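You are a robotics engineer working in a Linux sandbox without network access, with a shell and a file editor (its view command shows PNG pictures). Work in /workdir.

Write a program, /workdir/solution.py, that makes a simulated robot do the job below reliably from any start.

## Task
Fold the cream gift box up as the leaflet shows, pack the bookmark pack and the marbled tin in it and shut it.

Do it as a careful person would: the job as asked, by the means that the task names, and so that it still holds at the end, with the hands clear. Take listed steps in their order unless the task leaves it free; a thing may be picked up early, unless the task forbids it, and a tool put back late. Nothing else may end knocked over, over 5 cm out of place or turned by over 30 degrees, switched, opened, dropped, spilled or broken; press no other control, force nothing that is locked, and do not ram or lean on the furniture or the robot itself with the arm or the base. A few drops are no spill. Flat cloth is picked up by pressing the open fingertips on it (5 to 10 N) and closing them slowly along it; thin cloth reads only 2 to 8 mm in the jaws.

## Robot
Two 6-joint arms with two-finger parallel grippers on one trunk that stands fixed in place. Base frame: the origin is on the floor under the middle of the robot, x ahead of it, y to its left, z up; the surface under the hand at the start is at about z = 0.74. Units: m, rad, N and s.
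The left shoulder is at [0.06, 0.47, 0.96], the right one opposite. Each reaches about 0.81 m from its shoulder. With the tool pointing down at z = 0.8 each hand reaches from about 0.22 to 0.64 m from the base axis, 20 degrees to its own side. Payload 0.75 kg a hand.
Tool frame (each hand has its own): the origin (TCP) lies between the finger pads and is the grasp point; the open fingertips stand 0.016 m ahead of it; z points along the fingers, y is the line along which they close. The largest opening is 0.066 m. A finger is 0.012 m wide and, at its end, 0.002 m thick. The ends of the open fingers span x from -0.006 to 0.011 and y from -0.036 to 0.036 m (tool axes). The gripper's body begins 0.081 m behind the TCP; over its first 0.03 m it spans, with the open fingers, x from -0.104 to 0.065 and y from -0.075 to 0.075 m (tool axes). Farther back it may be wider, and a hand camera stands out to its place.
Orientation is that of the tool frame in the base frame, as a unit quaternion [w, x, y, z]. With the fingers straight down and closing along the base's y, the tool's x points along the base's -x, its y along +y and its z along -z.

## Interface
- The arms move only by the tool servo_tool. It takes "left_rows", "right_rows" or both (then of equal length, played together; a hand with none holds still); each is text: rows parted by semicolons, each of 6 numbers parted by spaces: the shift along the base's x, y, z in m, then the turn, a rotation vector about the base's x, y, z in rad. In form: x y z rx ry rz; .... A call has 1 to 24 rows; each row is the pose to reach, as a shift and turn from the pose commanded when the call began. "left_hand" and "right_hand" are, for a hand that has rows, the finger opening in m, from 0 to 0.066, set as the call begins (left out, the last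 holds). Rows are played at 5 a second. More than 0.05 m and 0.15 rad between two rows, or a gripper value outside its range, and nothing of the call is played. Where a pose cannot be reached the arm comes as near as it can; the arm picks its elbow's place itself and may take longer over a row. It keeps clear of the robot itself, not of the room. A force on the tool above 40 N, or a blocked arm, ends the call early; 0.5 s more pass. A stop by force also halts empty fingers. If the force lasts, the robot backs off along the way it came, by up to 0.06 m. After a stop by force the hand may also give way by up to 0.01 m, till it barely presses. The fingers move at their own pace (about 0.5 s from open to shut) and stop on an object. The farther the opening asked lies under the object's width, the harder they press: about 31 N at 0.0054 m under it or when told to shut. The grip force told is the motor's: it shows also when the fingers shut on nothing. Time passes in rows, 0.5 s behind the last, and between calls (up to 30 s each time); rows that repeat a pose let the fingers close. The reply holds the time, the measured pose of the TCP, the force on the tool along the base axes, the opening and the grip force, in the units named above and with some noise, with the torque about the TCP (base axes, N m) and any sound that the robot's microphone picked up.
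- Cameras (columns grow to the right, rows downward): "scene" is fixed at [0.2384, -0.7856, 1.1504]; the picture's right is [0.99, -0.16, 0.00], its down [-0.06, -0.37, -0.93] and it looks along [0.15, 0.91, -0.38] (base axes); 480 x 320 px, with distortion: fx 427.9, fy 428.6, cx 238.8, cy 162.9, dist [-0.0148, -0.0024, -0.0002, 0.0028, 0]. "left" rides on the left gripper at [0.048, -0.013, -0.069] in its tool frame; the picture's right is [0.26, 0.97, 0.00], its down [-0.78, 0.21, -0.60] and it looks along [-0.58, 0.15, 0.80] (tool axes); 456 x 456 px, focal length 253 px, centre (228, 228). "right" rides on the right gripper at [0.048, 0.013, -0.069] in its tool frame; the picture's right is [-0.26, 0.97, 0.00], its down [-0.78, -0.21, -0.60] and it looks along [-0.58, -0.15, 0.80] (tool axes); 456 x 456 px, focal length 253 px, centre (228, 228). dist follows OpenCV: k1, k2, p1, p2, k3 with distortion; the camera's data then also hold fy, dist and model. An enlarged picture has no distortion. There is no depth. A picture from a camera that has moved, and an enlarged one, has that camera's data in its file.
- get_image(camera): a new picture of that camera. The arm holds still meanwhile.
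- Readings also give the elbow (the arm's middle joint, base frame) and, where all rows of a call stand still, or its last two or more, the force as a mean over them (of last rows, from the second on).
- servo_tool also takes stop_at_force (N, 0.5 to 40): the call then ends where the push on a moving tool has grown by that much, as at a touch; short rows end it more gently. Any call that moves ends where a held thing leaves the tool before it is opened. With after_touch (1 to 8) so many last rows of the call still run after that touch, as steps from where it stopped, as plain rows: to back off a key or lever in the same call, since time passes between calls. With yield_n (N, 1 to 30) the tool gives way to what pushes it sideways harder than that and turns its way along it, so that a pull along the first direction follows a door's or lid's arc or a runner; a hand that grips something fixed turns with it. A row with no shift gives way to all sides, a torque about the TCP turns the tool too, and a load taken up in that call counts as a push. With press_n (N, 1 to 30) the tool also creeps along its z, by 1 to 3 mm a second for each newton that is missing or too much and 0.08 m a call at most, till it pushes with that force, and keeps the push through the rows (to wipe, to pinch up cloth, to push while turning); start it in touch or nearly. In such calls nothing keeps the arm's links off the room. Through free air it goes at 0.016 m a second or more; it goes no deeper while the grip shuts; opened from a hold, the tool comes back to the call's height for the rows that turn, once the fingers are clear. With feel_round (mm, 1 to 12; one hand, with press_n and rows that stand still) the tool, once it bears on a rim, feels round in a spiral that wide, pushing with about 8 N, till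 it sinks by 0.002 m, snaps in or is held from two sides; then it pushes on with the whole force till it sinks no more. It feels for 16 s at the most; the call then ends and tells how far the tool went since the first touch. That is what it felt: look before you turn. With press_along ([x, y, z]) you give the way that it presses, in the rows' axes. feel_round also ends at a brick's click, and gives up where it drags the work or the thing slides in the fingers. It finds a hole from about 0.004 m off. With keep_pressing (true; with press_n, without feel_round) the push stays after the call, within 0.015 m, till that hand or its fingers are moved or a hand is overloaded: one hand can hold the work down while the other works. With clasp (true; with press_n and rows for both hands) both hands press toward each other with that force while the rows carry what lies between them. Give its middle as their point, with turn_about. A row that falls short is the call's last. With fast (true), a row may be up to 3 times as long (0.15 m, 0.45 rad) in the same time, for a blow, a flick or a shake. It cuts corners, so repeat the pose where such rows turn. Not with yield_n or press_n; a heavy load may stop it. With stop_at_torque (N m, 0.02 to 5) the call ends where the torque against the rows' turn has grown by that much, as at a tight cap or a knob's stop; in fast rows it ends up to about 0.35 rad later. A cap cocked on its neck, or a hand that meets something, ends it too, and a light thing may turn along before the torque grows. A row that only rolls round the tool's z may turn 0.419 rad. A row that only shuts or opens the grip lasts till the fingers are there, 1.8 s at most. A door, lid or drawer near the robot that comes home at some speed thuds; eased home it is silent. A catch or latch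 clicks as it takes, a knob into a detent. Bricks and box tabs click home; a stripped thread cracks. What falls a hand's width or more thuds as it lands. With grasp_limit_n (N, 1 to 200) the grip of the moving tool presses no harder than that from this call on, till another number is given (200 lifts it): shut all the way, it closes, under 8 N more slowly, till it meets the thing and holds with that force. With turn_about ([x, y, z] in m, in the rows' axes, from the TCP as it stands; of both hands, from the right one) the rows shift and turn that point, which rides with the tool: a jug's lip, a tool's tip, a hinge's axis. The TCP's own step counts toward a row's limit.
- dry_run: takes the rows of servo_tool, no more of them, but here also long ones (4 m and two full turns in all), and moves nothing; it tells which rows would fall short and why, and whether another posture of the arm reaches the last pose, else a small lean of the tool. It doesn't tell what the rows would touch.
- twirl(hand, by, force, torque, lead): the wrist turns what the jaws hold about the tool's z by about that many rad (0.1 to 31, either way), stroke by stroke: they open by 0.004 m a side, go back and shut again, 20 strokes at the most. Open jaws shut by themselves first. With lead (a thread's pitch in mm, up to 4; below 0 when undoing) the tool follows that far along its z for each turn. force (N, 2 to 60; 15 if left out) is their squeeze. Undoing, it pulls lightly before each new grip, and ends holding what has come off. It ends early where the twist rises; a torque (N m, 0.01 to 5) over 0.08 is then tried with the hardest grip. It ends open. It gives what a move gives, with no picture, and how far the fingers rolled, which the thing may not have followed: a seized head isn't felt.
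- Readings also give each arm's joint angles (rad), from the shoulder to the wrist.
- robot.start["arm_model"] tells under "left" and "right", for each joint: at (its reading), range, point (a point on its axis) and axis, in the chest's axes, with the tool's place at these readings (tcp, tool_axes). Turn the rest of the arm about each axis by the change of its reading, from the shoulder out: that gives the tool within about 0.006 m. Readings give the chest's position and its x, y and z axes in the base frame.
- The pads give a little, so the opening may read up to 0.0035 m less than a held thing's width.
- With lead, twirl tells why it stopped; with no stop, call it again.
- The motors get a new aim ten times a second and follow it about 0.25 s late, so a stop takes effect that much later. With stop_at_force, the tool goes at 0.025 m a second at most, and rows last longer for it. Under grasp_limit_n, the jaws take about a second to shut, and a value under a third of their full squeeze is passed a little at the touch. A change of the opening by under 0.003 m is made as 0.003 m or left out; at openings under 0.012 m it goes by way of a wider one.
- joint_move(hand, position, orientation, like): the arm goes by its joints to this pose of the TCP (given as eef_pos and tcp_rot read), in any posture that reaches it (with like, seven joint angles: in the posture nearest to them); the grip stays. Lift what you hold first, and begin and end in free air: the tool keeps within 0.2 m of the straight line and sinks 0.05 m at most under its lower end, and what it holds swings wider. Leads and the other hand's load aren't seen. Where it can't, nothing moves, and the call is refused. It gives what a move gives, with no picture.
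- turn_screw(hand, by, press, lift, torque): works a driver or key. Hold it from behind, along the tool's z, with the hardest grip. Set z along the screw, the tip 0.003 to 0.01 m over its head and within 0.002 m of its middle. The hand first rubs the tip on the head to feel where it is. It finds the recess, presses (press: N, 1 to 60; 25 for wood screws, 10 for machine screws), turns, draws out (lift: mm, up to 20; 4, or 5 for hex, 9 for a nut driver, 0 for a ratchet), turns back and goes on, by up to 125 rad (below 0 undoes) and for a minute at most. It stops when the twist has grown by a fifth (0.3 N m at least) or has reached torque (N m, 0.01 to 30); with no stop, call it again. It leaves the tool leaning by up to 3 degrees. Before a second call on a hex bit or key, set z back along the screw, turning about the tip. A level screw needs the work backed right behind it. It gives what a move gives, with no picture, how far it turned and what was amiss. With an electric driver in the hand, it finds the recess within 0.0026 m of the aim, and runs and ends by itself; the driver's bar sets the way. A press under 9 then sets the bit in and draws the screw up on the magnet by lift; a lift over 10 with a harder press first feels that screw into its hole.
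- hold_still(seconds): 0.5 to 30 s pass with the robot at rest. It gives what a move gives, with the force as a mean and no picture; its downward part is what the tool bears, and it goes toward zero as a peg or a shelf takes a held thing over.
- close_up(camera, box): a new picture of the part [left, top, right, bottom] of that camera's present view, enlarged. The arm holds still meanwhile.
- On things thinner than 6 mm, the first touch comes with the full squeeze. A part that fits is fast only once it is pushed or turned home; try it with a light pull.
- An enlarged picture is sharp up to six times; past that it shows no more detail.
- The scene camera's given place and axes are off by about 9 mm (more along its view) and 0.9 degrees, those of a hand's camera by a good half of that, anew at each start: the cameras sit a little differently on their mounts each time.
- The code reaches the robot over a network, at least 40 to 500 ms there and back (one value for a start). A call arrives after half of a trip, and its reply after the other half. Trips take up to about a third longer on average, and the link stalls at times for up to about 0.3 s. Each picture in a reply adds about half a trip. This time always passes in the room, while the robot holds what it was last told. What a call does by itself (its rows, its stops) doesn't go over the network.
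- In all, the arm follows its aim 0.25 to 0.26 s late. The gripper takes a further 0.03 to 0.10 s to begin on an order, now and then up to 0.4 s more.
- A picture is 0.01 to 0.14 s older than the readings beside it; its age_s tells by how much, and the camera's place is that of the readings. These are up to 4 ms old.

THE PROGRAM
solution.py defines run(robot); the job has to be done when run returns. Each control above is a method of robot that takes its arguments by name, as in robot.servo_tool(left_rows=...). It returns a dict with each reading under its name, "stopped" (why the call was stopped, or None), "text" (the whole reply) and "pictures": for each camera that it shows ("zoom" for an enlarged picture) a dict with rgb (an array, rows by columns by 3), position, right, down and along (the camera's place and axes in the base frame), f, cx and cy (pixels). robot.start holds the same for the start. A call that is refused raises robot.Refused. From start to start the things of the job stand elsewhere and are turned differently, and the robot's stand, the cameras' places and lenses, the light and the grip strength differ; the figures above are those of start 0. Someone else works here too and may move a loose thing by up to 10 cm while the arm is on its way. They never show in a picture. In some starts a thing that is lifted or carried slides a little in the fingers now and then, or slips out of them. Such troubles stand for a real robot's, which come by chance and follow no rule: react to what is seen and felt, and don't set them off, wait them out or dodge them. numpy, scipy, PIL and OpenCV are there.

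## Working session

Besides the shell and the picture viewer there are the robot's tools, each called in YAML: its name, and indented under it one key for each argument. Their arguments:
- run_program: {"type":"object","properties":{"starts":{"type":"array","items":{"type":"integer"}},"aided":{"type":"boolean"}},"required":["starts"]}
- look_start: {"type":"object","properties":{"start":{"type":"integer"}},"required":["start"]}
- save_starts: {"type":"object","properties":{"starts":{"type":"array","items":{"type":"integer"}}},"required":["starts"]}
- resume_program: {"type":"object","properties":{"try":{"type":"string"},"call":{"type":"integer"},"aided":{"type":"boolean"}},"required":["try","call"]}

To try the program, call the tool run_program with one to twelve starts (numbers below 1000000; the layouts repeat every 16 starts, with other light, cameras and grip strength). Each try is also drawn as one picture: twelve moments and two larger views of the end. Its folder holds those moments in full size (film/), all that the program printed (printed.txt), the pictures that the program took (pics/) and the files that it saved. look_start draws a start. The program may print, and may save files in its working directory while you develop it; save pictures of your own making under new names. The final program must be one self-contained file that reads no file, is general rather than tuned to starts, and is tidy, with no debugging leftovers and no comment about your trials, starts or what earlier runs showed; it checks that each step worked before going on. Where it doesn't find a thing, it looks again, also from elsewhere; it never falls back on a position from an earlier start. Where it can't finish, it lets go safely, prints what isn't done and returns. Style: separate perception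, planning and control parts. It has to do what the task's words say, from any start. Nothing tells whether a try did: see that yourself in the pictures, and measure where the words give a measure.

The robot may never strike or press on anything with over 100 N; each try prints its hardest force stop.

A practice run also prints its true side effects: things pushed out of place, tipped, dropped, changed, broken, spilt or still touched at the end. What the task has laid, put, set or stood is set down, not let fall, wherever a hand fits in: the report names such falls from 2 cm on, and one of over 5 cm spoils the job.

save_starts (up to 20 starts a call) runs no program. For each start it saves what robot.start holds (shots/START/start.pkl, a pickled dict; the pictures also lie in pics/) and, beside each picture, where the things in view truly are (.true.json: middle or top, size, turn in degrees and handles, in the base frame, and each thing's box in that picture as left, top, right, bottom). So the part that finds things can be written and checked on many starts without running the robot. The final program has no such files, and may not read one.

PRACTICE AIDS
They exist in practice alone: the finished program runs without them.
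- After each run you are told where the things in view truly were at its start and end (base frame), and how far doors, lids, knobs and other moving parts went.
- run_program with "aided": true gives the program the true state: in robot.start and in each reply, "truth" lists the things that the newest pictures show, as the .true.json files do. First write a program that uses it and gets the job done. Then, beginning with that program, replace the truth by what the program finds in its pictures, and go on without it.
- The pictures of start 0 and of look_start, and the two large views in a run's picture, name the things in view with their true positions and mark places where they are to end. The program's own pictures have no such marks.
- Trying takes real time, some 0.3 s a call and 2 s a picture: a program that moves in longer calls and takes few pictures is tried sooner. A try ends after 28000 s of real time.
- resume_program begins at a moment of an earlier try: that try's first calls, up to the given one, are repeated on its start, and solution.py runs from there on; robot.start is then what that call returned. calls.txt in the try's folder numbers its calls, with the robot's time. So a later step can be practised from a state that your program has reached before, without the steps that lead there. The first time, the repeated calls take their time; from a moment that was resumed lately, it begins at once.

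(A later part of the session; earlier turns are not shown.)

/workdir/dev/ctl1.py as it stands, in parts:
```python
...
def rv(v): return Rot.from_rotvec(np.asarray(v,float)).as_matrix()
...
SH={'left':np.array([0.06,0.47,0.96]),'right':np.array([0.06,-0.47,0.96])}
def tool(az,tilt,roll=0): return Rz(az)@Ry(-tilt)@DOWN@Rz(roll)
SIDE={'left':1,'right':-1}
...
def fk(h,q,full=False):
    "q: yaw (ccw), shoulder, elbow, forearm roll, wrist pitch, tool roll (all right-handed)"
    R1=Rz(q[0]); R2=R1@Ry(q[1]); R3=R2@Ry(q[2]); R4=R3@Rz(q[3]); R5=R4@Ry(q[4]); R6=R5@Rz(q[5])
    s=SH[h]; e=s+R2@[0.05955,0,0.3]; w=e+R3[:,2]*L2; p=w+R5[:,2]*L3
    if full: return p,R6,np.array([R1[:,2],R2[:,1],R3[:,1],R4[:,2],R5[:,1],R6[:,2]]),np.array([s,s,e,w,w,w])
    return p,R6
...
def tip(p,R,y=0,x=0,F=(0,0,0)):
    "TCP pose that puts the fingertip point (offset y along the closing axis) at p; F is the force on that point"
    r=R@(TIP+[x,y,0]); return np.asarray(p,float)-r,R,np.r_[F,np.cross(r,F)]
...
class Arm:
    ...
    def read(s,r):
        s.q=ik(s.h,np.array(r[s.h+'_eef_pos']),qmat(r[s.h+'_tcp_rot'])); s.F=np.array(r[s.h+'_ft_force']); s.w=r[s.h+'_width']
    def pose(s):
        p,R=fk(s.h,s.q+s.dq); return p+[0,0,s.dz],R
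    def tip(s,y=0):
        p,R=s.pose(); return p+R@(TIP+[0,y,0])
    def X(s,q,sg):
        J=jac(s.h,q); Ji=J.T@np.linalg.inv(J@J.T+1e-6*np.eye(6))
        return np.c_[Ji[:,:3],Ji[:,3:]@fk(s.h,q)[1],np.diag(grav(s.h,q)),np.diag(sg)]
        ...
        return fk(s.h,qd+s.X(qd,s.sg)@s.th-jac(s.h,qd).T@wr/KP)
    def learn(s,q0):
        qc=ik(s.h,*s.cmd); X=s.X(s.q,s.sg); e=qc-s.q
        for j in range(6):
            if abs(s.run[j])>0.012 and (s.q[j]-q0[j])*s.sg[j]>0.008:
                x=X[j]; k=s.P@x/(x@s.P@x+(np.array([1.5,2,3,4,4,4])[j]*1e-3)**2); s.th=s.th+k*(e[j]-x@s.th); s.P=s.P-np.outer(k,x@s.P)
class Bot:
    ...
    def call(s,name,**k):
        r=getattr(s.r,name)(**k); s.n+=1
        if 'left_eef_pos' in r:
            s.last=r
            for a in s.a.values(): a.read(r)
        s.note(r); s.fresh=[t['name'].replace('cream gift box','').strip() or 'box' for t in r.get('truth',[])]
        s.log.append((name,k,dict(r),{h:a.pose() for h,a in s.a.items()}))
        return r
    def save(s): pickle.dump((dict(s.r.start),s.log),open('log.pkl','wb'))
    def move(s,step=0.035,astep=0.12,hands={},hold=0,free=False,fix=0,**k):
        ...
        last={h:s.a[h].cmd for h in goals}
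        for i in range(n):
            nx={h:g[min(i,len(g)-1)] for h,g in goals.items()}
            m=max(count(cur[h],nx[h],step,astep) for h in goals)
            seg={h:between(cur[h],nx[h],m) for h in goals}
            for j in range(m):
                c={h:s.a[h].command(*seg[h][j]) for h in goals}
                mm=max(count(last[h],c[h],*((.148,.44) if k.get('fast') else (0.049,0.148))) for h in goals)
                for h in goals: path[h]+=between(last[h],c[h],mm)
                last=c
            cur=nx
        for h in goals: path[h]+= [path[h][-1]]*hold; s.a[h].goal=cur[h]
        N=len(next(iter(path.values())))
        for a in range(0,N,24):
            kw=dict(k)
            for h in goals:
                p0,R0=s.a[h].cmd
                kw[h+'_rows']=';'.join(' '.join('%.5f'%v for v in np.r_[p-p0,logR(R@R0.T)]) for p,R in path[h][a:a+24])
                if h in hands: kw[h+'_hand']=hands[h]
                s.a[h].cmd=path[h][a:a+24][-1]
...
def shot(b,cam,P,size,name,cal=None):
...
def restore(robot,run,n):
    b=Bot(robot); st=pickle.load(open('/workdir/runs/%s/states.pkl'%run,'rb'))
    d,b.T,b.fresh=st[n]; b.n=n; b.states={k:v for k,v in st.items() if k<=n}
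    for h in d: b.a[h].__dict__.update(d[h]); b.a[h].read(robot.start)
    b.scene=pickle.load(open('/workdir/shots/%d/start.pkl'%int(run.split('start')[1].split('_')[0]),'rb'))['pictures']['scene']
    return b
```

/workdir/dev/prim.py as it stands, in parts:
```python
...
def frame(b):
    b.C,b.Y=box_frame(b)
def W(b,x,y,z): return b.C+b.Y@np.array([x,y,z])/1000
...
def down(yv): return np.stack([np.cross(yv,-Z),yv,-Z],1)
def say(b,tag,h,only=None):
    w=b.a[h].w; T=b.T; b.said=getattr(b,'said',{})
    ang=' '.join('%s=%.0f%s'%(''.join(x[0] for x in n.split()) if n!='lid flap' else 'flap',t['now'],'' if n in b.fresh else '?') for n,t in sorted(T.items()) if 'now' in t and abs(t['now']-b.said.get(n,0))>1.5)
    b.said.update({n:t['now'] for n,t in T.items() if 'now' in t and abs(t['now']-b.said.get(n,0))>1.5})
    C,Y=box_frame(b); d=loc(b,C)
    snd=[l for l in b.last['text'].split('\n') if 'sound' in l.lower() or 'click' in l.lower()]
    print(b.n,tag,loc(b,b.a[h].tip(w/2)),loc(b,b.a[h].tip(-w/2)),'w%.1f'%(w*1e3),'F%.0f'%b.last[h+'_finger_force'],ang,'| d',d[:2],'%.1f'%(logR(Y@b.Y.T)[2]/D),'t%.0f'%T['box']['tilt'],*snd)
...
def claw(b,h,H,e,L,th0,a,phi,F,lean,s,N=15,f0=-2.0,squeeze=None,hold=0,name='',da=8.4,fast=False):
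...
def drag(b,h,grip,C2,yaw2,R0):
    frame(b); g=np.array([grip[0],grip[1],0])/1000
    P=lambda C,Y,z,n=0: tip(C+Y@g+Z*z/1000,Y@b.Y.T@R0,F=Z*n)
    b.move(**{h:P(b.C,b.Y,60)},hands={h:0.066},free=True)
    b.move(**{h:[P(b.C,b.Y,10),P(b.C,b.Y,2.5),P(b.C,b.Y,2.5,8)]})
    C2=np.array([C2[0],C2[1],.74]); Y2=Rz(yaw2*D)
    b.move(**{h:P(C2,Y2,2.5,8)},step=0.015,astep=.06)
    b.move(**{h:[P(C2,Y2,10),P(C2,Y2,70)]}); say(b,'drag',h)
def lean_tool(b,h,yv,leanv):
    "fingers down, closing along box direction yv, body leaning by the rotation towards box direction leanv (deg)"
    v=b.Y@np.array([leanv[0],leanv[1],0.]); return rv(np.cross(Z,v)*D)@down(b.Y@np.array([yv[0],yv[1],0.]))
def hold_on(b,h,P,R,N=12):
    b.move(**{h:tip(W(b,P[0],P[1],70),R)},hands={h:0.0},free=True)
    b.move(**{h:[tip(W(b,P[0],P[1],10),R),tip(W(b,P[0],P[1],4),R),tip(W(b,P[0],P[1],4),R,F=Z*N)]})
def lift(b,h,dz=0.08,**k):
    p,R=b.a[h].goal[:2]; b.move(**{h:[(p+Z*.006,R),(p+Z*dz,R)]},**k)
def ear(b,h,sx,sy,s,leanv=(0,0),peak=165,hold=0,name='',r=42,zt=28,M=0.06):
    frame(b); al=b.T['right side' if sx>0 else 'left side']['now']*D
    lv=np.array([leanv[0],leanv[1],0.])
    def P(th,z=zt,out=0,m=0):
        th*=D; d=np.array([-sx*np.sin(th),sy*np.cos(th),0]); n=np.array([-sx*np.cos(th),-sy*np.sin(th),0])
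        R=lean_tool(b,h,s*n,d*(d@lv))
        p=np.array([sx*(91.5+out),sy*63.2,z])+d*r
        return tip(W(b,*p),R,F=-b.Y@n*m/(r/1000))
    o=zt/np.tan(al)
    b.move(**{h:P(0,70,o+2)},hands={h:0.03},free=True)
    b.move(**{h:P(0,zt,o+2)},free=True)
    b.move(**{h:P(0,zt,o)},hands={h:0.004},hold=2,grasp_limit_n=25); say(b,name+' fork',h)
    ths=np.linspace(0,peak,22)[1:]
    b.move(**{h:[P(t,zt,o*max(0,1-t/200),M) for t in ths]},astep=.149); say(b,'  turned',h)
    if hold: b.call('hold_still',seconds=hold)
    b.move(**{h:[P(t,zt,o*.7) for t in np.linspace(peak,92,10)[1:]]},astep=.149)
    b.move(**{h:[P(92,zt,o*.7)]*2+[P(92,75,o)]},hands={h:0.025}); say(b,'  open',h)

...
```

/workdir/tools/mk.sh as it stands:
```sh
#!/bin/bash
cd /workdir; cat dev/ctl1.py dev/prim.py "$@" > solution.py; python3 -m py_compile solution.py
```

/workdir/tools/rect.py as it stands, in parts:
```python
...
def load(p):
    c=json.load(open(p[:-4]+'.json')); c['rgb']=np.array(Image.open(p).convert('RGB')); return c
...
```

```bash
cd /workdir; cat > tmp/a5.py <<'EOF'
exec(open('/workdir/dev/ctl1.py').read())
st,log=pickle.load(open('runs/023_start12/log.pkl','rb')); S=pickle.load(open('runs/023_start12/states.pkl','rb'))
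off=max(S)-len(log)
for i,(nm,k,r,pp) in enumerate(log):
    n=off+i+1
    if 'left_eef_pos' not in r: continue
    o=[]
    for h in SH:
        a=S[n][0][h]; p,R=pp[h]; g=a['goal']; pr=np.array(r[h+'_eef_pos'])
        o.append('%s%s e%s cmd-read%s F%s'%(h[0],'*' if h+'_rows' in k else ' ',np.round((p-g[0])*1e3),np.round((a['cmd'][0]-pr)*1e3),np.round(r[h+'_ft_force'])))
    if n<96: print(n,*o,'STOP' if r['stopped'] else '')
EOF
python3 tmp/a5.py
```

```text
71 l  e[ 0. -1.  4.] cmd-read[ 7. -4. 23.] F[ 4. -4. -4.] r* e[-0.  1. -2.] cmd-read[4. 4. 9.] F[-8. -6.  2.] 
72 l  e[ 1. -1.  5.] cmd-read[ 6. -4. 22.] F[ 4. -4. -3.] r* e[-0.  2.  3.] cmd-read[ -4.  -5. -12.] F[-8. -6. 20.] 
73 l* e[21. -4. -0.] cmd-read[-0. -4. 12.] F[ 7. -8. -4.] r  e[0. 4. 3.] cmd-read[ -4.  -7. -12.] F[-2. -1. 17.] 
74 l* e[-1.  1.  0.] cmd-read[-0. -3. 11.] F[ 5. -8. -5.] r  e[0. 4. 3.] cmd-read[ -4.  -7. -12.] F[-2. -2. 17.] 
75 l* e[-2.  1. -2.] cmd-read[-1. -2.  1.] F[ 2. -2.  3.] r  e[0. 4. 3.] cmd-read[ -4.  -7. -12.] F[-3. -1. 16.] 
76 l* e[-2. -0. -1.] cmd-read[ 4. -5.  4.] F[-2.  4.  1.] r  e[0. 4. 3.] cmd-read[ -4.  -7. -12.] F[-4. -2. 16.] 
77 l* e[ 0. -1. -1.] cmd-read[-5. -9. 17.] F[  8. -11.  -6.] r  e[0. 4. 3.] cmd-read[ -4.  -7. -12.] F[-3. -2. 19.] 
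78 l  e[-1. -1. -1.] cmd-read[-4. -9. 17.] F[  8. -10.   0.] r  e[-0.  4.  3.] cmd-read[ -4.  -7. -12.] F[-2. -1. 17.] 
79 l* e[ -6. -24.   2.] cmd-read[ 9. 19. 13.] F[-3.  6. -0.] r  e[-0.  4.  3.] cmd-read[ -4.  -7. -12.] F[-4. -4.  3.] STOP
80 l* e[ 0.  0. -1.] cmd-read[ 3. -9. 21.] F[ 1. -1. -6.] r  e[-0.  4.  3.] cmd-read[ -4.  -7. -13.] F[-3. -3.  2.] 
81 l* e[-0.  1. -2.] cmd-read[ 4. -5. 10.] F[-10.   7.   1.] r  e[0. 4. 3.] cmd-read[ -4.  -7. -12.] F[-2. -1.  1.] 
82 l* e[-2.  1. -3.] cmd-read[ 3. -2.  6.] F[ 1. -1.  4.] r  e[0. 4. 3.] cmd-read[ -4.  -7. -12.] F[-2. -1.  1.] 
83 l* e[-1.  1. -3.] cmd-read[ 5. -7. 23.] F[12. -8. -0.] r  e[0. 4. 3.] cmd-read[ -4.  -7. -12.] F[-1. -0.  1.] 
84 l* e[-1.  1. -3.] cmd-read[10. -3. 25.] F[ 14. -13.  -4.] r  e[1. 4. 3.] cmd-read[ -4.  -7. -13.] F[-1. -1.  1.] 
85 l  e[-0.  1. -1.] cmd-read[ 9. -4. 24.] F[ 1. -2. -4.] r  e[1. 4. 4.] cmd-read[ -5.  -7. -13.] F[-1.  1.  1.] 
86 l* e[ 15. -23.  -1.] cmd-read[-10.  17.  21.] F[ 8. -7.  1.] r  e[1. 4. 4.] cmd-read[ -5.  -7. -13.] F[-4. -2.  1.] STOP
87 l* e[-1.  0. -3.] cmd-read[ 8. -6. 28.] F[ 1. -2. -6.] r  e[1. 4. 4.] cmd-read[ -5.  -7. -13.] F[-4. -2.  1.] 
88 l  e[-1.  0. -2.] cmd-read[ 7. -6. 27.] F[ 0. -1. -5.] r* e[ 7. 12. 23.] cmd-read[-3. -6.  1.] F[-0.  0. -7.] 
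89 l* e[-1.  1. -2.] cmd-read[ 4. -4. 14.] F[ 7. -5. -3.] r* e[ 9. 12. 23.] cmd-read[-5. -9. -2.] F[ 1.  1. -6.] 
90 l* e[-0.  1. -3.] cmd-read[ 5. -7.  8.] F[-6.  5.  2.] r  e[ 9. 12. 25.] cmd-read[-5. -9. -4.] F[ 5.  2. -5.] 
91 l* e[-2.  1.  0.] cmd-read[ -6.   4. -12.] F[-7.  6. 27.] r  e[ 9. 12. 26.] cmd-read[-5. -9. -4.] F[ 4.  4. -4.] 
92 l  e[-1.  1.  0.] cmd-read[ -6.   4. -12.] F[-5.  5. 28.] r* e[19. -1. 24.] cmd-read[ -8.  -5. -18.] F[-5. -7.  0.] 
93 l  e[-1.  1.  0.] cmd-read[ -6.   4. -12.] F[-5.  5. 28.] r* e[ 6.  7. 17.] cmd-read[ -8.  -5. -18.] F[-6. -9.  0.] 
94 l  e[-1.  1.  0.] cmd-read[ -6.   4. -12.] F[-6.  5. 28.] r* e[10. 13. 26.] cmd-read[-10.  -8. -22.] F[1. 1. 3.] 
95 l  e[-1.  1.  0.] cmd-read[ -7.   4. -12.] F[-5.  5. 28.] r* e[ 6. 13. 19.] cmd-read[ -8. -10. -20.] F[3. 2. 3.] 
```

View /workdir/runs/023_start12/film.png

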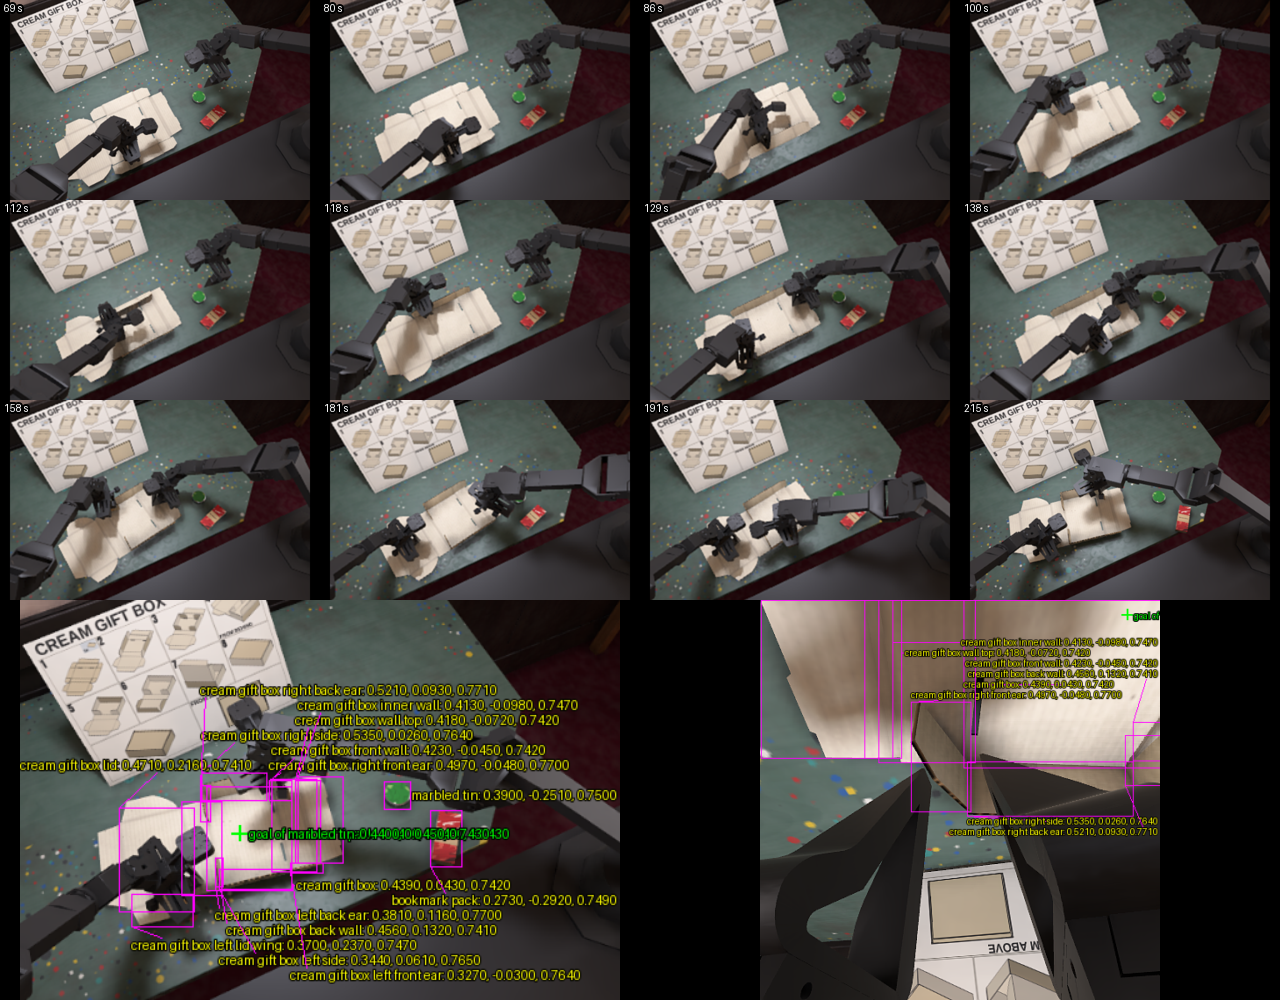

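```bash
cd /workdir; python3 - <<'EOF'
s=open('dev/ctl1.py').read()
s=s.replace('''                for h in goals:
                    if not r['stopped'] and not any(l.startswith(h) for l in short): continue
                    A=s.a[h]; A.cmd=fk(h,A.q+A.X(A.q,np.zeros(6))@A.th); A.goal=A.pose(); A.qd=A.q
''','''                for h in SH:
                    if r['stopped'] or any(l.startswith(h) for l in short): s.a[h].anchor()
''')
s=s.replace("    def learn(s,q0):","    def anchor(s):\n        s.cmd=fk(s.h,s.q+s.X(s.q,np.zeros(6))@s.th); s.goal=s.pose(); s.qd=s.q; s.P[:6,:6]+=np.diag([.002]*3+[.005]*3)**2\n    def learn(s,q0):")
open('dev/ctl1.py','w').write(s)
s=open('dev/prim.py').read()
s=s.replace("for t in np.linspace(peak,92,10)[1:]]},astep=.149)","for t in np.linspace(peak,92,10)[1:]]},astep=.149,hands={h:0.014})")
s+='''
def park(b,h,y=230,z=130):
    sg=SIDE[h]; b.move(**{h:tip(np.array([.36,sg*y/1000,.74+z/1000]),tool(-sg*90*D,10*D))},free=True)
def scoop(b,h,x=0,N=8):
    frame(b); ew=b.Y@np.array([0,1.,0]); k=b.Y@np.array([1.,0,0])
    R=lambda t: rv(k*t*D)@down(ew)
    O=lambda y,z,t,w,F=(0,0): tip(W(b,x,y,z),R(t),-w/2000,F=b.Y@np.array([0,F[0],F[1]]))
    b.move(**{h:O(-142,60,40,60)},hands={h:0.06},free=True)
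    b.move(**{h:[O(-142,10,40,60),O(-138,2,40,60),O(-128,1.5,40,60)]},step=.02); say(b,'under',h)
    b.move(**{h:[O(-115,2,40,60,(-4,-2)),O(-108,7,40,60,(-5,-5)),O(-101,14,40,60,(-5,-6))]},step=.008); say(b,' lift',h)
    b.move(**{h:[O(-90,25,40,60,(-7,-6)),O(-78,33,38,60,(-9,-3)),O(-68,37,36,60,(-10,0))]},step=.008); say(b,' up',h)
    shot(b,'scene',W(b,0,-50,40),0.12,'up')
    b.move(**{h:O(-68,37,33,42,(-10,0))},hands={h:0.042},hold=1,grasp_limit_n=200); say(b,' near',h)
    b.move(**{h:[O(-68,37,20,42,(-4,8)),O(-68,37,8,42,(-2,12)),O(-69,32,0,42,(0,12))]},step=.008,astep=.08); say(b,' over',h)
    shot(b,'scene',W(b,0,-50,40),0.12,'over')
    b.move(**{h:[O(-69,18,0,36,(0,12))]},step=.006,hands={h:0.036}); say(b,' down',h)
    b.move(**{h:[O(-68,16,0,10,(0,5))]},hands={h:0.0},hold=5); say(b,' pinch',h)
    shot(b,'scene',W(b,0,-50,40),0.12,'pinch')
'''
open('dev/prim.py','w').write(s)
EOF
cat > dev/e10.py <<'EOF'
def run(robot):
    b=restore(robot,'023_start12',87); b.call('get_image',camera='scene'); b.a['right'].anchor()
    try:
        lift(b,'right'); frame(b)
        b.move(right=tip(W(b,0,-200,130),lean_tool(b,'right',(-1,0),(0,-10))),left=tip(W(b,0,180,100),lean_tool(b,'left',(1,0),(0,20))),free=True)
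        drag(b,'left',(0,140),(0.385,0.0),0,lean_tool(b,'left',(1,0),(0,15))); frame(b)
        hold_on(b,'left',(0,150),lean_tool(b,'left',(1,0),(0,30)),8)
        ear(b,'right',-1,-1,1,hold=1,name='lfe')
        ear(b,'right',1,-1,1,(-8,-20),hold=1,name='rfe')
        lift(b,'left'); park(b,'right')
        drag(b,'left',(0,140),(0.39,0.17),0,lean_tool(b,'left',(1,0),(0,15)))
        for st in range(4):
            th=b.T['wall top']['now']+b.T['inner wall']['now']; a=min(61-47.3*np.cos(th*D),24); last=th>25
            claw(b,'left',(0,-117),(0,-1),47.3,th,a,42,12,0,-1,N=20,squeeze=(22,46) if last else None,hold=4 if last else 0,name='inner')
            if last: break
    finally: b.save()
EOF
tools/mk.sh dev/e10.py
```

```text
(no output)
```

resume_program:
  try: "023_start12"
  call: 87
  aided: true

```text
start 12: the program ran to its end; ended at 264 s after 50 calls; force stops 0; side effects: none; picture: runs/024_start12/film.png
truly, at the start (base frame, m): cream gift box middle [0.387, 0.029, 0.741], turned 2.0 degrees; bookmark pack middle [0.295, -0.261, 0.749], turned -161.0 degrees; cream gift box inside top [0.387, 0.031, 0.743], turned 2.0 degrees; marbled tin middle [0.39, -0.251, 0.75], turned 44.0 degrees; cream gift box back wall middle [0.384, 0.119, 0.741], turned to -0.0 degrees (shut 90.0, open 0.0); cream gift box left back ear middle [0.269, 0.115, 0.741], turned to 0.0 degrees (shut 90.0, open 0.0); cream gift box left side middle [0.272, 0.026, 0.741], turned to 0.0 degrees (shut 90.0, open 0.0); cream gift box lid middle [0.382, 0.204, 0.741], turned to -0.0 degrees (shut 90.0, open 0.0); cream gift box left lid wing middle [0.277, 0.204, 0.741], turned to 0.0 degrees (shut 90.0, open 0.0); cream gift box front wall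 middle [0.389, -0.061, 0.741], turned to -0.0 degrees (shut 90.0, open 0.0); cream gift box right back ear middle [0.499, 0.122, 0.741], turned to 0.0 degrees (shut 90.0, open 0.0); cream gift box left front ear middle [0.274, -0.067, 0.741], turned to -0.0 degrees (shut 90.0, open 0.0); cream gift box right side middle [0.502, 0.032, 0.741], turned to 0.0 degrees (shut 90.0, open 0.0); cream gift box inner wall middle [0.391, -0.115, 0.741], turned to 0.0 degrees (shut 90.0, open 0.0); cream gift box wall top middle [0.39, -0.088, 0.741], turned to -0.0 degrees (shut 90.0, open 0.0); cream gift box right lid wing middle [0.486, 0.21, 0.741], turned to 0.0 degrees (shut 90.0, open 0.0)
truly, at the end (base frame, m): cream gift box middle [0.396, 0.16, 0.742], turned 1.0 degrees; bookmark pack middle [0.295, -0.261, 0.749], turned -161.0 degrees; cream gift box inside top [0.396, 0.162, 0.743], turned 1.0 degrees; marbled tin middle [0.39, -0.251, 0.75], turned 44.0 degrees; cream gift box inner wall middle [0.398, 0.039, 0.771], turned to 1.5 degrees (shut 90.0, open 0.0); cream gift box wall top middle [0.398, 0.046, 0.745], turned to 75.1 degrees (shut 90.0, open 0.0); cream gift box front wall middle [0.397, 0.07, 0.742], turned to -0.1 degrees (shut 90.0, open 0.0); cream gift box right front ear middle [0.469, 0.097, 0.774], turned to 86.7 degrees (shut 90.0, open 0.0); cream gift box left front ear middle [0.299, 0.066, 0.764], turned to -1.1 degrees (shut 90.0, open 0.0); cream gift box left side middle [0.298, 0.158, 0.764], turned to 74.4 degrees (shut 90.0, open 0.0); cream gift box right side middle [0.495, 0.162, 0.764], turned to 69.9 degrees (shut 90.0, open 0.0); cream gift box left back ear middle [0.322, 0.22, 0.771], turned to 93.6 degrees (shut 90.0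, open 0.0); cream gift box right back ear middle [0.469, 0.226, 0.773], turned to 88.1 degrees (shut 90.0, open 0.0); cream gift box back wall middle [0.394, 0.25, 0.741], turned to 0.0 degrees (shut 90.0, open 0.0); cream gift box lid middle [0.393, 0.335, 0.741], turned to -0.0 degrees (shut 90.0, open 0.0); cream gift box right lid wing middle [0.497, 0.34, 0.744], turned to 9.8 degrees (shut 90.0, open 0.0)
truly, parts that move: cream gift box back wall turns from 90 (shut) to 0 (open) degrees: -0 at the start, -1.9 to 0.3 on the way, 0 at the end; cream gift box left back ear turns from 90 (shut) to 0 (open) degrees: 0 at the start, -1.9 to 161.7 on the way, 93.6 at the end; cream gift box left side turns from 90 (shut) to 0 (open) degrees: 0 at the start, 0 to 81.1 on the way, 74.4 at the end; cream gift box lid turns from 90 (shut) to 0 (open) degrees: -0 at the start, -0.1 to 4.6 on the way, -0 at the end; cream gift box left lid wing turns from 90 (shut) to 0 (open) degrees: 0 at the start, 0 to 17.5 on the way, 17.5 at the end; cream gift box front wall turns from 90 (shut) to 0 (open) degrees: -0 at the start, -1.3 to 1 on the way, -0.1 at the end; cream gift box right back ear turns from 90 (shut) to 0 (open) degrees: 0 at the start, -1.7 to 152.9 on the way, 88.1 at the end; cream gift box left front ear turns from 90 (shut) to 0 (open) degrees: -0 at the start, -1.2 to -0 on the way, -1.1 at the end
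94 drag [ 24.5 120.   68.5] [-40.4 131.2  67.9] w65.9 F0 lbe=95 llw=18 ls=78 flap=18 rbe=89 rlw=10 rs=78? wt=8 | d [-7.2 -8.9] -4.3 t0
STOP None ['right hand out of reach, approached as far as the arm can: row 18 (row 18: joint 6 at its end (1 is at the shoulder); short by 0.003 m and 0.087 rad)']
STOP None ['right hand out of reach, approached as far as the arm can: row 1 (row 1: joint 6 at its end (1 is at the shoulder); short by 0.015 m and 0.105 rad)']
STOP None ['right hand out of reach, approached as far as the arm can: row 1 (row 1: joint 6 at its end (1 is at the shoulder); short by 0.015 m and 0.105 rad)']
99 lfe fork [ -62.1 -134.4   81.6] [ -64.6 -130.4   81.8] w4.7 F0  | d [ 0.3 -0.4] -0.0 t0
STOP None ['right hand out of reach, approached as far as the arm can: row 1 (row 1: joint 6 at its end (1 is at the shoulder); short by 0.006 m and 0.07 rad)']
100   turned [ -63.3 -133.    81.4] [ -65.8 -129.    81.6] w4.7 F0  | d [ 0.3 -0.4] -0.0 t0
104   open [-56.6 -51.3  69.1] [-55.6 -75.8  69.1] w24.6 F0 ls=74 | d [ 0.4 -0.5] -0.1 t0
107 rfe fork [  89.7 -105.    24.9] [ 101.8 -105.    24.9] w12.1 F0  | d [ 0.3 -0.1] 0.1 t0
108   turned [ 81.8 -17.5  37.7] [ 76.2 -19.1  37.6] w5.9 F12 bw=-2 l=5 rfe=160 rs=76 | d [-3.8 -3.1] -1.9 t3
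111   open [ 53.  -49.6  73.2] [ 52.2 -74.2  73.2] w24.6 F0 l=0 rfe=88 rs=70 | d [-3.8 -3.3] -1.8 t0
117 drag [ 37.7 308.5  70.6] [-28.1 310.4  70.2] w65.9 F0 bw=0 | d [ -0.1 137.7] -2.6 t0
120 inner close [  -1.5 -101.6    1.7] [  -1.2 -164.     1.9] w62.4 F10  | d [-0.1 -0.1] -0.0 t0
121   roll [  -1.8 -101.7    3.5] [  -2.8 -142.9   39.3] w54.6 F3 iw=13 wt=44 | d [0.7 3.6] -1.1 t0
123   open [ -0.8 -97.4  44.4] [  -0.6 -163.3   44.6] w65.9 F0 iw=1 wt=18 | d [-0.4 12.9] -0.9 t0
126 inner close [ -0.5 -99.1   1.6] [  -0.2 -161.1    1.9] w62.0 F10  | d [0. 0.] 0.0 t0
127   roll [ -1.6 -99.8   3.7] [  -2.1 -137.4   36.6] w49.9 F4 iw=11 wt=57 | d [-0.2  5.7] -0.6 t0
129   open [ -0.7 -93.7  44.2] [  -0.4 -159.2   44.3] w65.5 F0 iw=0 wt=27 | d [-2.7 14. ] 0.4 t0
132 inner close [ -1.  -96.6   1.7] [  -0.5 -157.8    1.9] w61.2 F10  | d [ 0.  -0.3] 0.0 t0
133   roll [ -1.8 -95.9   3.6] [  -2.6 -128.5   32.1] w43.3 F2 iw=11 wt=81 | d [-0.3  0.6] -0.3 t0
134   squeeze [   0.  -112.7    5.5] [   0.  -114.2    7.1] w2.3 F15 iw=7 wt=130 | d [ 2.9 -4.6] -0.1 t0
137   open [   0.1 -107.2   70.2] [   0.3 -137.1   67.6] w30.0 F0 iw=2 wt=75 | d [ 2.4 -6. ] 0.6 t0
calls 137
```

```bash
cd /workdir; ls; ls dev tools; cat dev/ctl1.py
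```

```text
__pycache__
dev
pics
runs
shots
solution.py
start0
tmp
tools
dev:
base0.py
ctl1.py
e1.py
e10.py
e2.py
e3.py
e4.py
e5.py
e6.py
e7.py
e8.py
e9.py
fit0.py
kin0.py
kin1.py
prim.py
v.py

tools:
mk.sh
mont.py
rect.py
import numpy as np, pickle, cv2
from scipy.spatial.transform import Rotation as Rot
np.set_printoptions(precision=4, suppress=True, linewidth=200)
def rv(v): return Rot.from_rotvec(np.asarray(v,float)).as_matrix()
def logR(R): return Rot.from_matrix(R).as_rotvec()
def qmat(q): return Rot.from_quat([q[1],q[2],q[3],q[0]]).as_matrix()
def Rz(a): c,s=np.cos(a),np.sin(a); return np.array([[c,-s,0],[s,c,0],[0,0,1.]])
def Ry(a): c,s=np.cos(a),np.sin(a); return np.array([[c,0,s],[0,1.,0],[-s,0,c]])
def Rx(a): c,s=np.cos(a),np.sin(a); return np.array([[1.,0,0],[0,c,-s],[0,s,c]])
D=np.pi/180
DOWN=np.diag([-1.,1,-1])
SH={'left':np.array([0.06,0.47,0.96]),'right':np.array([0.06,-0.47,0.96])}
def tool(az,tilt,roll=0): return Rz(az)@Ry(-tilt)@DOWN@Rz(roll)
SIDE={'left':1,'right':-1}
L1=np.hypot(0.3,0.05955); A1=np.arctan2(0.05955,0.3); L2=0.3; L3=0.1998
def fk(h,q,full=False):
    "q: yaw (ccw), shoulder, elbow, forearm roll, wrist pitch, tool roll (all right-handed)"
    R1=Rz(q[0]); R2=R1@Ry(q[1]); R3=R2@Ry(q[2]); R4=R3@Rz(q[3]); R5=R4@Ry(q[4]); R6=R5@Rz(q[5])
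    s=SH[h]; e=s+R2@[0.05955,0,0.3]; w=e+R3[:,2]*L2; p=w+R5[:,2]*L3
    if full: return p,R6,np.array([R1[:,2],R2[:,1],R3[:,1],R4[:,2],R5[:,1],R6[:,2]]),np.array([s,s,e,w,w,w])
    return p,R6
def ik(h,p,R,ref=None):
    w=p-L3*R[:,2]-SH[h]; q0=np.arctan2(w[1],w[0]); r=np.hypot(w[0],w[1]); d=np.linalg.norm(w)
    c=np.clip((d*d-L1*L1-L2*L2)/(2*L1*L2),-1,1); b=np.arccos(c)
    q1=np.arctan2(r,w[2])-np.arctan2(L2*np.sin(b),L1+L2*c)-A1; q2=b+A1
    M=(Rz(q0)@Ry(q1+q2)).T@R
    q4=np.arccos(np.clip(M[2,2],-1,1)); q3=np.arctan2(M[1,2],M[0,2]); q5=np.arctan2(M[2,1],-M[2,0])
    return np.array([q0,q1,q2,q3,q4,q5])
def jac(h,q):
    p,R,ax,pt=fk(h,q,True)
    return np.vstack([np.cross(ax,p-pt).T,ax.T])
def qread(h,r):
    q=np.array(r[h+'_joint angles'])[[0,1,3,4,5,6]]
    return q*[-SIDE[h],1,1,-SIDE[h],1,-SIDE[h]]
def grav(h,q):
    p,R,ax,pt=fk(h,q,True)
    M=[(0.8,(pt[1]+pt[2])/2,1),(0.7,(pt[2]+pt[3])/2,2),(0.75,p-R@[0.01,0,0.115],5)]
    return np.array([sum(m*9.81*np.cross(c-pt[j],[0,0,-1])@ax[j] for m,c,k in M if j<=k) for j in range(6)])
TIP=np.array([0.0025,0,0.016])
def tip(p,R,y=0,x=0,F=(0,0,0)):
    "TCP pose that puts the fingertip point (offset y along the closing axis) at p; F is the force on that point"
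    r=R@(TIP+[x,y,0]); return np.asarray(p,float)-r,R,np.r_[F,np.cross(r,F)]
KP=np.array([70,290,250,35,130,8.])
def full(g): return tuple(g) if len(g)==3 else (g[0],g[1],np.zeros(6))
class Arm:
    def __init__(s,h,start):
        s.h=h; s.dq=np.zeros(6); s.dz=0.
        s.cmd=(np.array(start[h+'_eef_pos'])+[0,0,0.008],DOWN.copy())
        s.th=np.r_[np.zeros(6),0,-1.5,-3,-10,-20,-2,2.5,15,8,6,6,4]*1e-3
        s.P=np.diag((np.r_[1.5,1.5,3,1,1,1,0.01,1.5,3,10,15,3,1,4,3,3,3,3]*1e-3)**2)
        s.read(start); s.sg=np.zeros(6); s.qd=s.q.copy(); s.goal=s.pose()
    def read(s,r):
        s.q=ik(s.h,np.array(r[s.h+'_eef_pos']),qmat(r[s.h+'_tcp_rot'])); s.F=np.array(r[s.h+'_ft_force']); s.w=r[s.h+'_width']
    def pose(s):
        p,R=fk(s.h,s.q+s.dq); return p+[0,0,s.dz],R
    def tip(s,y=0):
        p,R=s.pose(); return p+R@(TIP+[0,y,0])
    def X(s,q,sg):
        J=jac(s.h,q); Ji=J.T@np.linalg.inv(J@J.T+1e-6*np.eye(6))
        return np.c_[Ji[:,:3],Ji[:,3:]@fk(s.h,q)[1],np.diag(grav(s.h,q)),np.diag(sg)]
    def command(s,p,R,wr=np.zeros(6)):
        qd=ik(s.h,p-[0,0,s.dz],R)-s.dq; d=qd-s.qd
        s.run=np.where(d*s.run>=0,s.run+d,d)
        s.sg=np.where(abs(s.run)>0.0015,np.sign(s.run),s.sg); s.qd=qd
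        return fk(s.h,qd+s.X(qd,s.sg)@s.th-jac(s.h,qd).T@wr/KP)
    def anchor(s):
        s.cmd=fk(s.h,s.q+s.X(s.q,np.zeros(6))@s.th); s.goal=s.pose(); s.qd=s.q; s.P[:6,:6]+=np.diag([.002]*3+[.005]*3)**2
    def learn(s,q0):
        qc=ik(s.h,*s.cmd); X=s.X(s.q,s.sg); e=qc-s.q
        for j in range(6):
            if abs(s.run[j])>0.012 and (s.q[j]-q0[j])*s.sg[j]>0.008:
                x=X[j]; k=s.P@x/(x@s.P@x+(np.array([1.5,2,3,4,4,4])[j]*1e-3)**2); s.th=s.th+k*(e[j]-x@s.th); s.P=s.P-np.outer(k,x@s.P)
class Bot:
    def __init__(s,robot):
        s.r=robot; s.last=robot.start; s.log=[]; s.a={h:Arm(h,robot.start) for h in SH}; s.n=0; s.T={}
        for a in s.a.values(): a.run=np.zeros(6)
        s.note(robot.start)
    def note(s,r):
        for t in r.get('truth',[]): s.T[t['name'].replace('cream gift box','').strip() or 'box']=t
    def call(s,name,**k):
        r=getattr(s.r,name)(**k); s.n+=1
        if 'left_eef_pos' in r:
            s.last=r
            for a in s.a.values(): a.read(r)
        s.note(r); s.fresh=[t['name'].replace('cream gift box','').strip() or 'box' for t in r.get('truth',[])]
        s.log.append((name,k,dict(r),{h:a.pose() for h,a in s.a.items()}))
        return r
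    def save(s): pickle.dump((dict(s.r.start),s.log),open('log.pkl','wb'))
    def move(s,step=0.035,astep=0.12,hands={},hold=0,free=False,fix=0,**k):
        goals={h:k.pop(h) for h in SH if h in k}
        goals={h:[full(x) for x in (g if isinstance(g,list) else [g])] for h,g in goals.items()}
        n=max(len(g) for g in goals.values())
        path={h:[] for h in goals}; cur={h:full(s.a[h].goal) for h in goals}; q0={h:s.a[h].q for h in goals}
        def between(a,b,m):
            w=logR(b[1]@a[1].T); return [(a[0]+(b[0]-a[0])*j/m,rv(w*j/m)@a[1])+tuple(x+(y-x)*j/m for x,y in zip(a[2:],b[2:])) for j in range(1,m+1)]
        def count(a,b,st,ast): return max(int(np.ceil(np.linalg.norm(b[0]-a[0])/st)),int(np.ceil(np.linalg.norm(logR(b[1]@a[1].T))/ast)),1)
        last={h:s.a[h].cmd for h in goals}
        for i in range(n):
            nx={h:g[min(i,len(g)-1)] for h,g in goals.items()}
            m=max(count(cur[h],nx[h],step,astep) for h in goals)
            seg={h:between(cur[h],nx[h],m) for h in goals}
            for j in range(m):
                c={h:s.a[h].command(*seg[h][j]) for h in goals}
                mm=max(count(last[h],c[h],*((.148,.44) if k.get('fast') else (0.049,0.148))) for h in goals)
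                for h in goals: path[h]+=between(last[h],c[h],mm)
                last=c
            cur=nx
        for h in goals: path[h]+= [path[h][-1]]*hold; s.a[h].goal=cur[h]
        N=len(next(iter(path.values())))
        for a in range(0,N,24):
            kw=dict(k)
            for h in goals:
                p0,R0=s.a[h].cmd
                kw[h+'_rows']=';'.join(' '.join('%.5f'%v for v in np.r_[p-p0,logR(R@R0.T)]) for p,R in path[h][a:a+24])
                if h in hands: kw[h+'_hand']=hands[h]
                s.a[h].cmd=path[h][a:a+24][-1]
            r=s.call('servo_tool',**kw)
            short=[l for l in r['text'].split('\n') if 'out of reach' in l]
            if r['stopped'] or short:
                print('STOP',r['stopped'],short)
                for h in SH:
                    if r['stopped'] or any(l.startswith(h) for l in short): s.a[h].anchor()
                return r
        if free:
            for h in goals: s.a[h].learn(q0[h])
        for _ in range(fix):
            for h in goals:
                A=s.a[h]; A.run=np.zeros(6); A.qd=A.q.copy()
            s.move(**{h:cur[h] for h in goals})
        return r
    def err(s,h):
        p,R=s.a[h].pose(); g=s.a[h].goal; return np.round((p+R@TIP-g[0]-g[1]@TIP)*1000,1),np.round(logR(R@g[1].T)/D,1)
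    def angles(s):
        T=s.T
        return ' '.join('%s=%g%s'%(''.join(w[0] for w in n.split()) if n!='lid flap' else 'flap',t['now'],'' if n in s.fresh else '?') for n,t in sorted(T.items()) if 'now' in t and abs(t['now'])>0.5)+(' box %s %s tilt %s'%(T['box']['centre'],T['box']['yaw'],T['box']['tilt']) if 'box' in T else '')
from PIL import Image
def box_frame(b):
    T=b.T; c=np.array(T['box']['centre']); c[2]=0.74
    loc={'left side':(-91.5,0),'right side':(91.5,0),'front wall':(0,-66.6),'back wall':(0,66.6),'box':(0,0)}
    if abs(T['back wall']['now'])<3: loc['lid']=(0,113.6)
    if abs(T['back wall']['now'])<3 and abs(T['lid']['now'])<3: loc.update({'lid flap':(0,236.5),'left lid wing':(-87,175.3),'right lid wing':(87,175.3)})
    if abs(T['front wall']['now'])<3: loc.update({'wall top':(0,-113.7)})
    ns=[n for n in loc if n in b.fresh]
    A=np.array([loc[n] for n in ns])/1000; B=np.array([T[n].get('pivot',T[n]['centre'])[:2] for n in ns])
    a=A-A.mean(0);bb=B-B.mean(0); y=np.arctan2((a[:,0]*bb[:,1]-a[:,1]*bb[:,0]).sum(),(a*bb).sum()) if len(ns)>2 else T['box']['yaw']*D
    Y=Rz(y); c[:2]=B.mean(0)-Y[:2,:2]@A.mean(0)
    return c,Y
def shot(b,cam,P,size,name,cal=None):
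    "upright enlarged view of world point P, size = half width in m"
    if cam=='scene':
        c=b.r.start['pictures']['scene'] if 'scene' in b.r.start.get('pictures',{}) else b.scene
        t=np.array(c['position']); Rc=np.stack([c['right'],c['down'],c['along']],1); f,cx,cy=c['f'],c['cx'],c['cy']; asp=1.5; Wd,H=480,320
    else:
        p,R=b.a[cam].pose(); sg=SIDE[cam]; t=p+R@[0.048,-0.013*sg,-0.069]
        Rc=R@np.array([[.26*sg,.97,0],[-.78,.21*sg,-.6],[-.58,.15*sg,.8]]).T; f,cx,cy=252.7,228,228; asp=1; Wd=H=456
    d=(P-t)@Rc; u,v=cx+f*d[0]/d[2],cy+f*d[1]/d[2]; w=min(size/d[2]*f,H/2-1)
    u=np.clip(u,w*asp,Wd-w*asp); v=np.clip(v,w,H-w)
    r=b.call('close_up',camera=cam,box=[float(u-w*asp),float(v-w),float(u+w*asp),float(v+w)]); c=r['pictures']['zoom']
    t=np.array(c['position']); z=(P-t); dist=np.linalg.norm(z); z/=dist; x=np.cross(z,[0,0,1]); x/=np.linalg.norm(x); y=np.cross(z,x)
    X,Yy=np.meshgrid(np.linspace(-1,1,400)*size/dist,np.linspace(-1,1,400)*size/dist); Dv=z+X[...,None]*x+Yy[...,None]*y
    den=Dv@c['along']; im=cv2.remap((255*(c['rgb']/255.)**0.7).astype(np.uint8),(c['cx']+c['f']*(Dv@c['right'])/den).astype('f4'),(c['cy']+c['f']*(Dv@c['down'])/den).astype('f4'),cv2.INTER_LINEAR)
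    cv2.putText(im,name,(3,395),0,0.45,(255,255,0),1); b.shots=getattr(b,'shots',[])+[im]
    n=len(b.shots); cols=min(n,4); M=np.zeros((400*((n+cols-1)//cols),400*cols,3),np.uint8)
    for i,m in enumerate(b.shots): M[400*(i//cols):400*(i//cols)+400,400*(i%cols):400*(i%cols)+400]=m
    Image.fromarray(M).save('shots.png')
import copy
_call=Bot.call
def call2(s,name,**k):
    r=_call(s,name,**k); s.states=getattr(s,'states',{}); s.states[s.n]=copy.deepcopy(({h:a.__dict__ for h,a in s.a.items()},s.T,s.fresh)); return r
Bot.call=call2
def save2(s): pickle.dump((dict(s.r.start),s.log),open('log.pkl','wb')); pickle.dump(getattr(s,'states',{}),open('states.pkl','wb')); print('calls',s.n)
Bot.save=save2
def restore(robot,run,n):
    b=Bot(robot); st=pickle.load(open('/workdir/runs/%s/states.pkl'%run,'rb'))
    d,b.T,b.fresh=st[n]; b.n=n; b.states={k:v for k,v in st.items() if k<=n}
    for h in d: b.a[h].__dict__.update(d[h]); b.a[h].read(robot.start)
    b.scene=pickle.load(open('/workdir/shots/%d/start.pkl'%int(run.split('start')[1].split('_')[0]),'rb'))['pictures']['scene']
    return b
```

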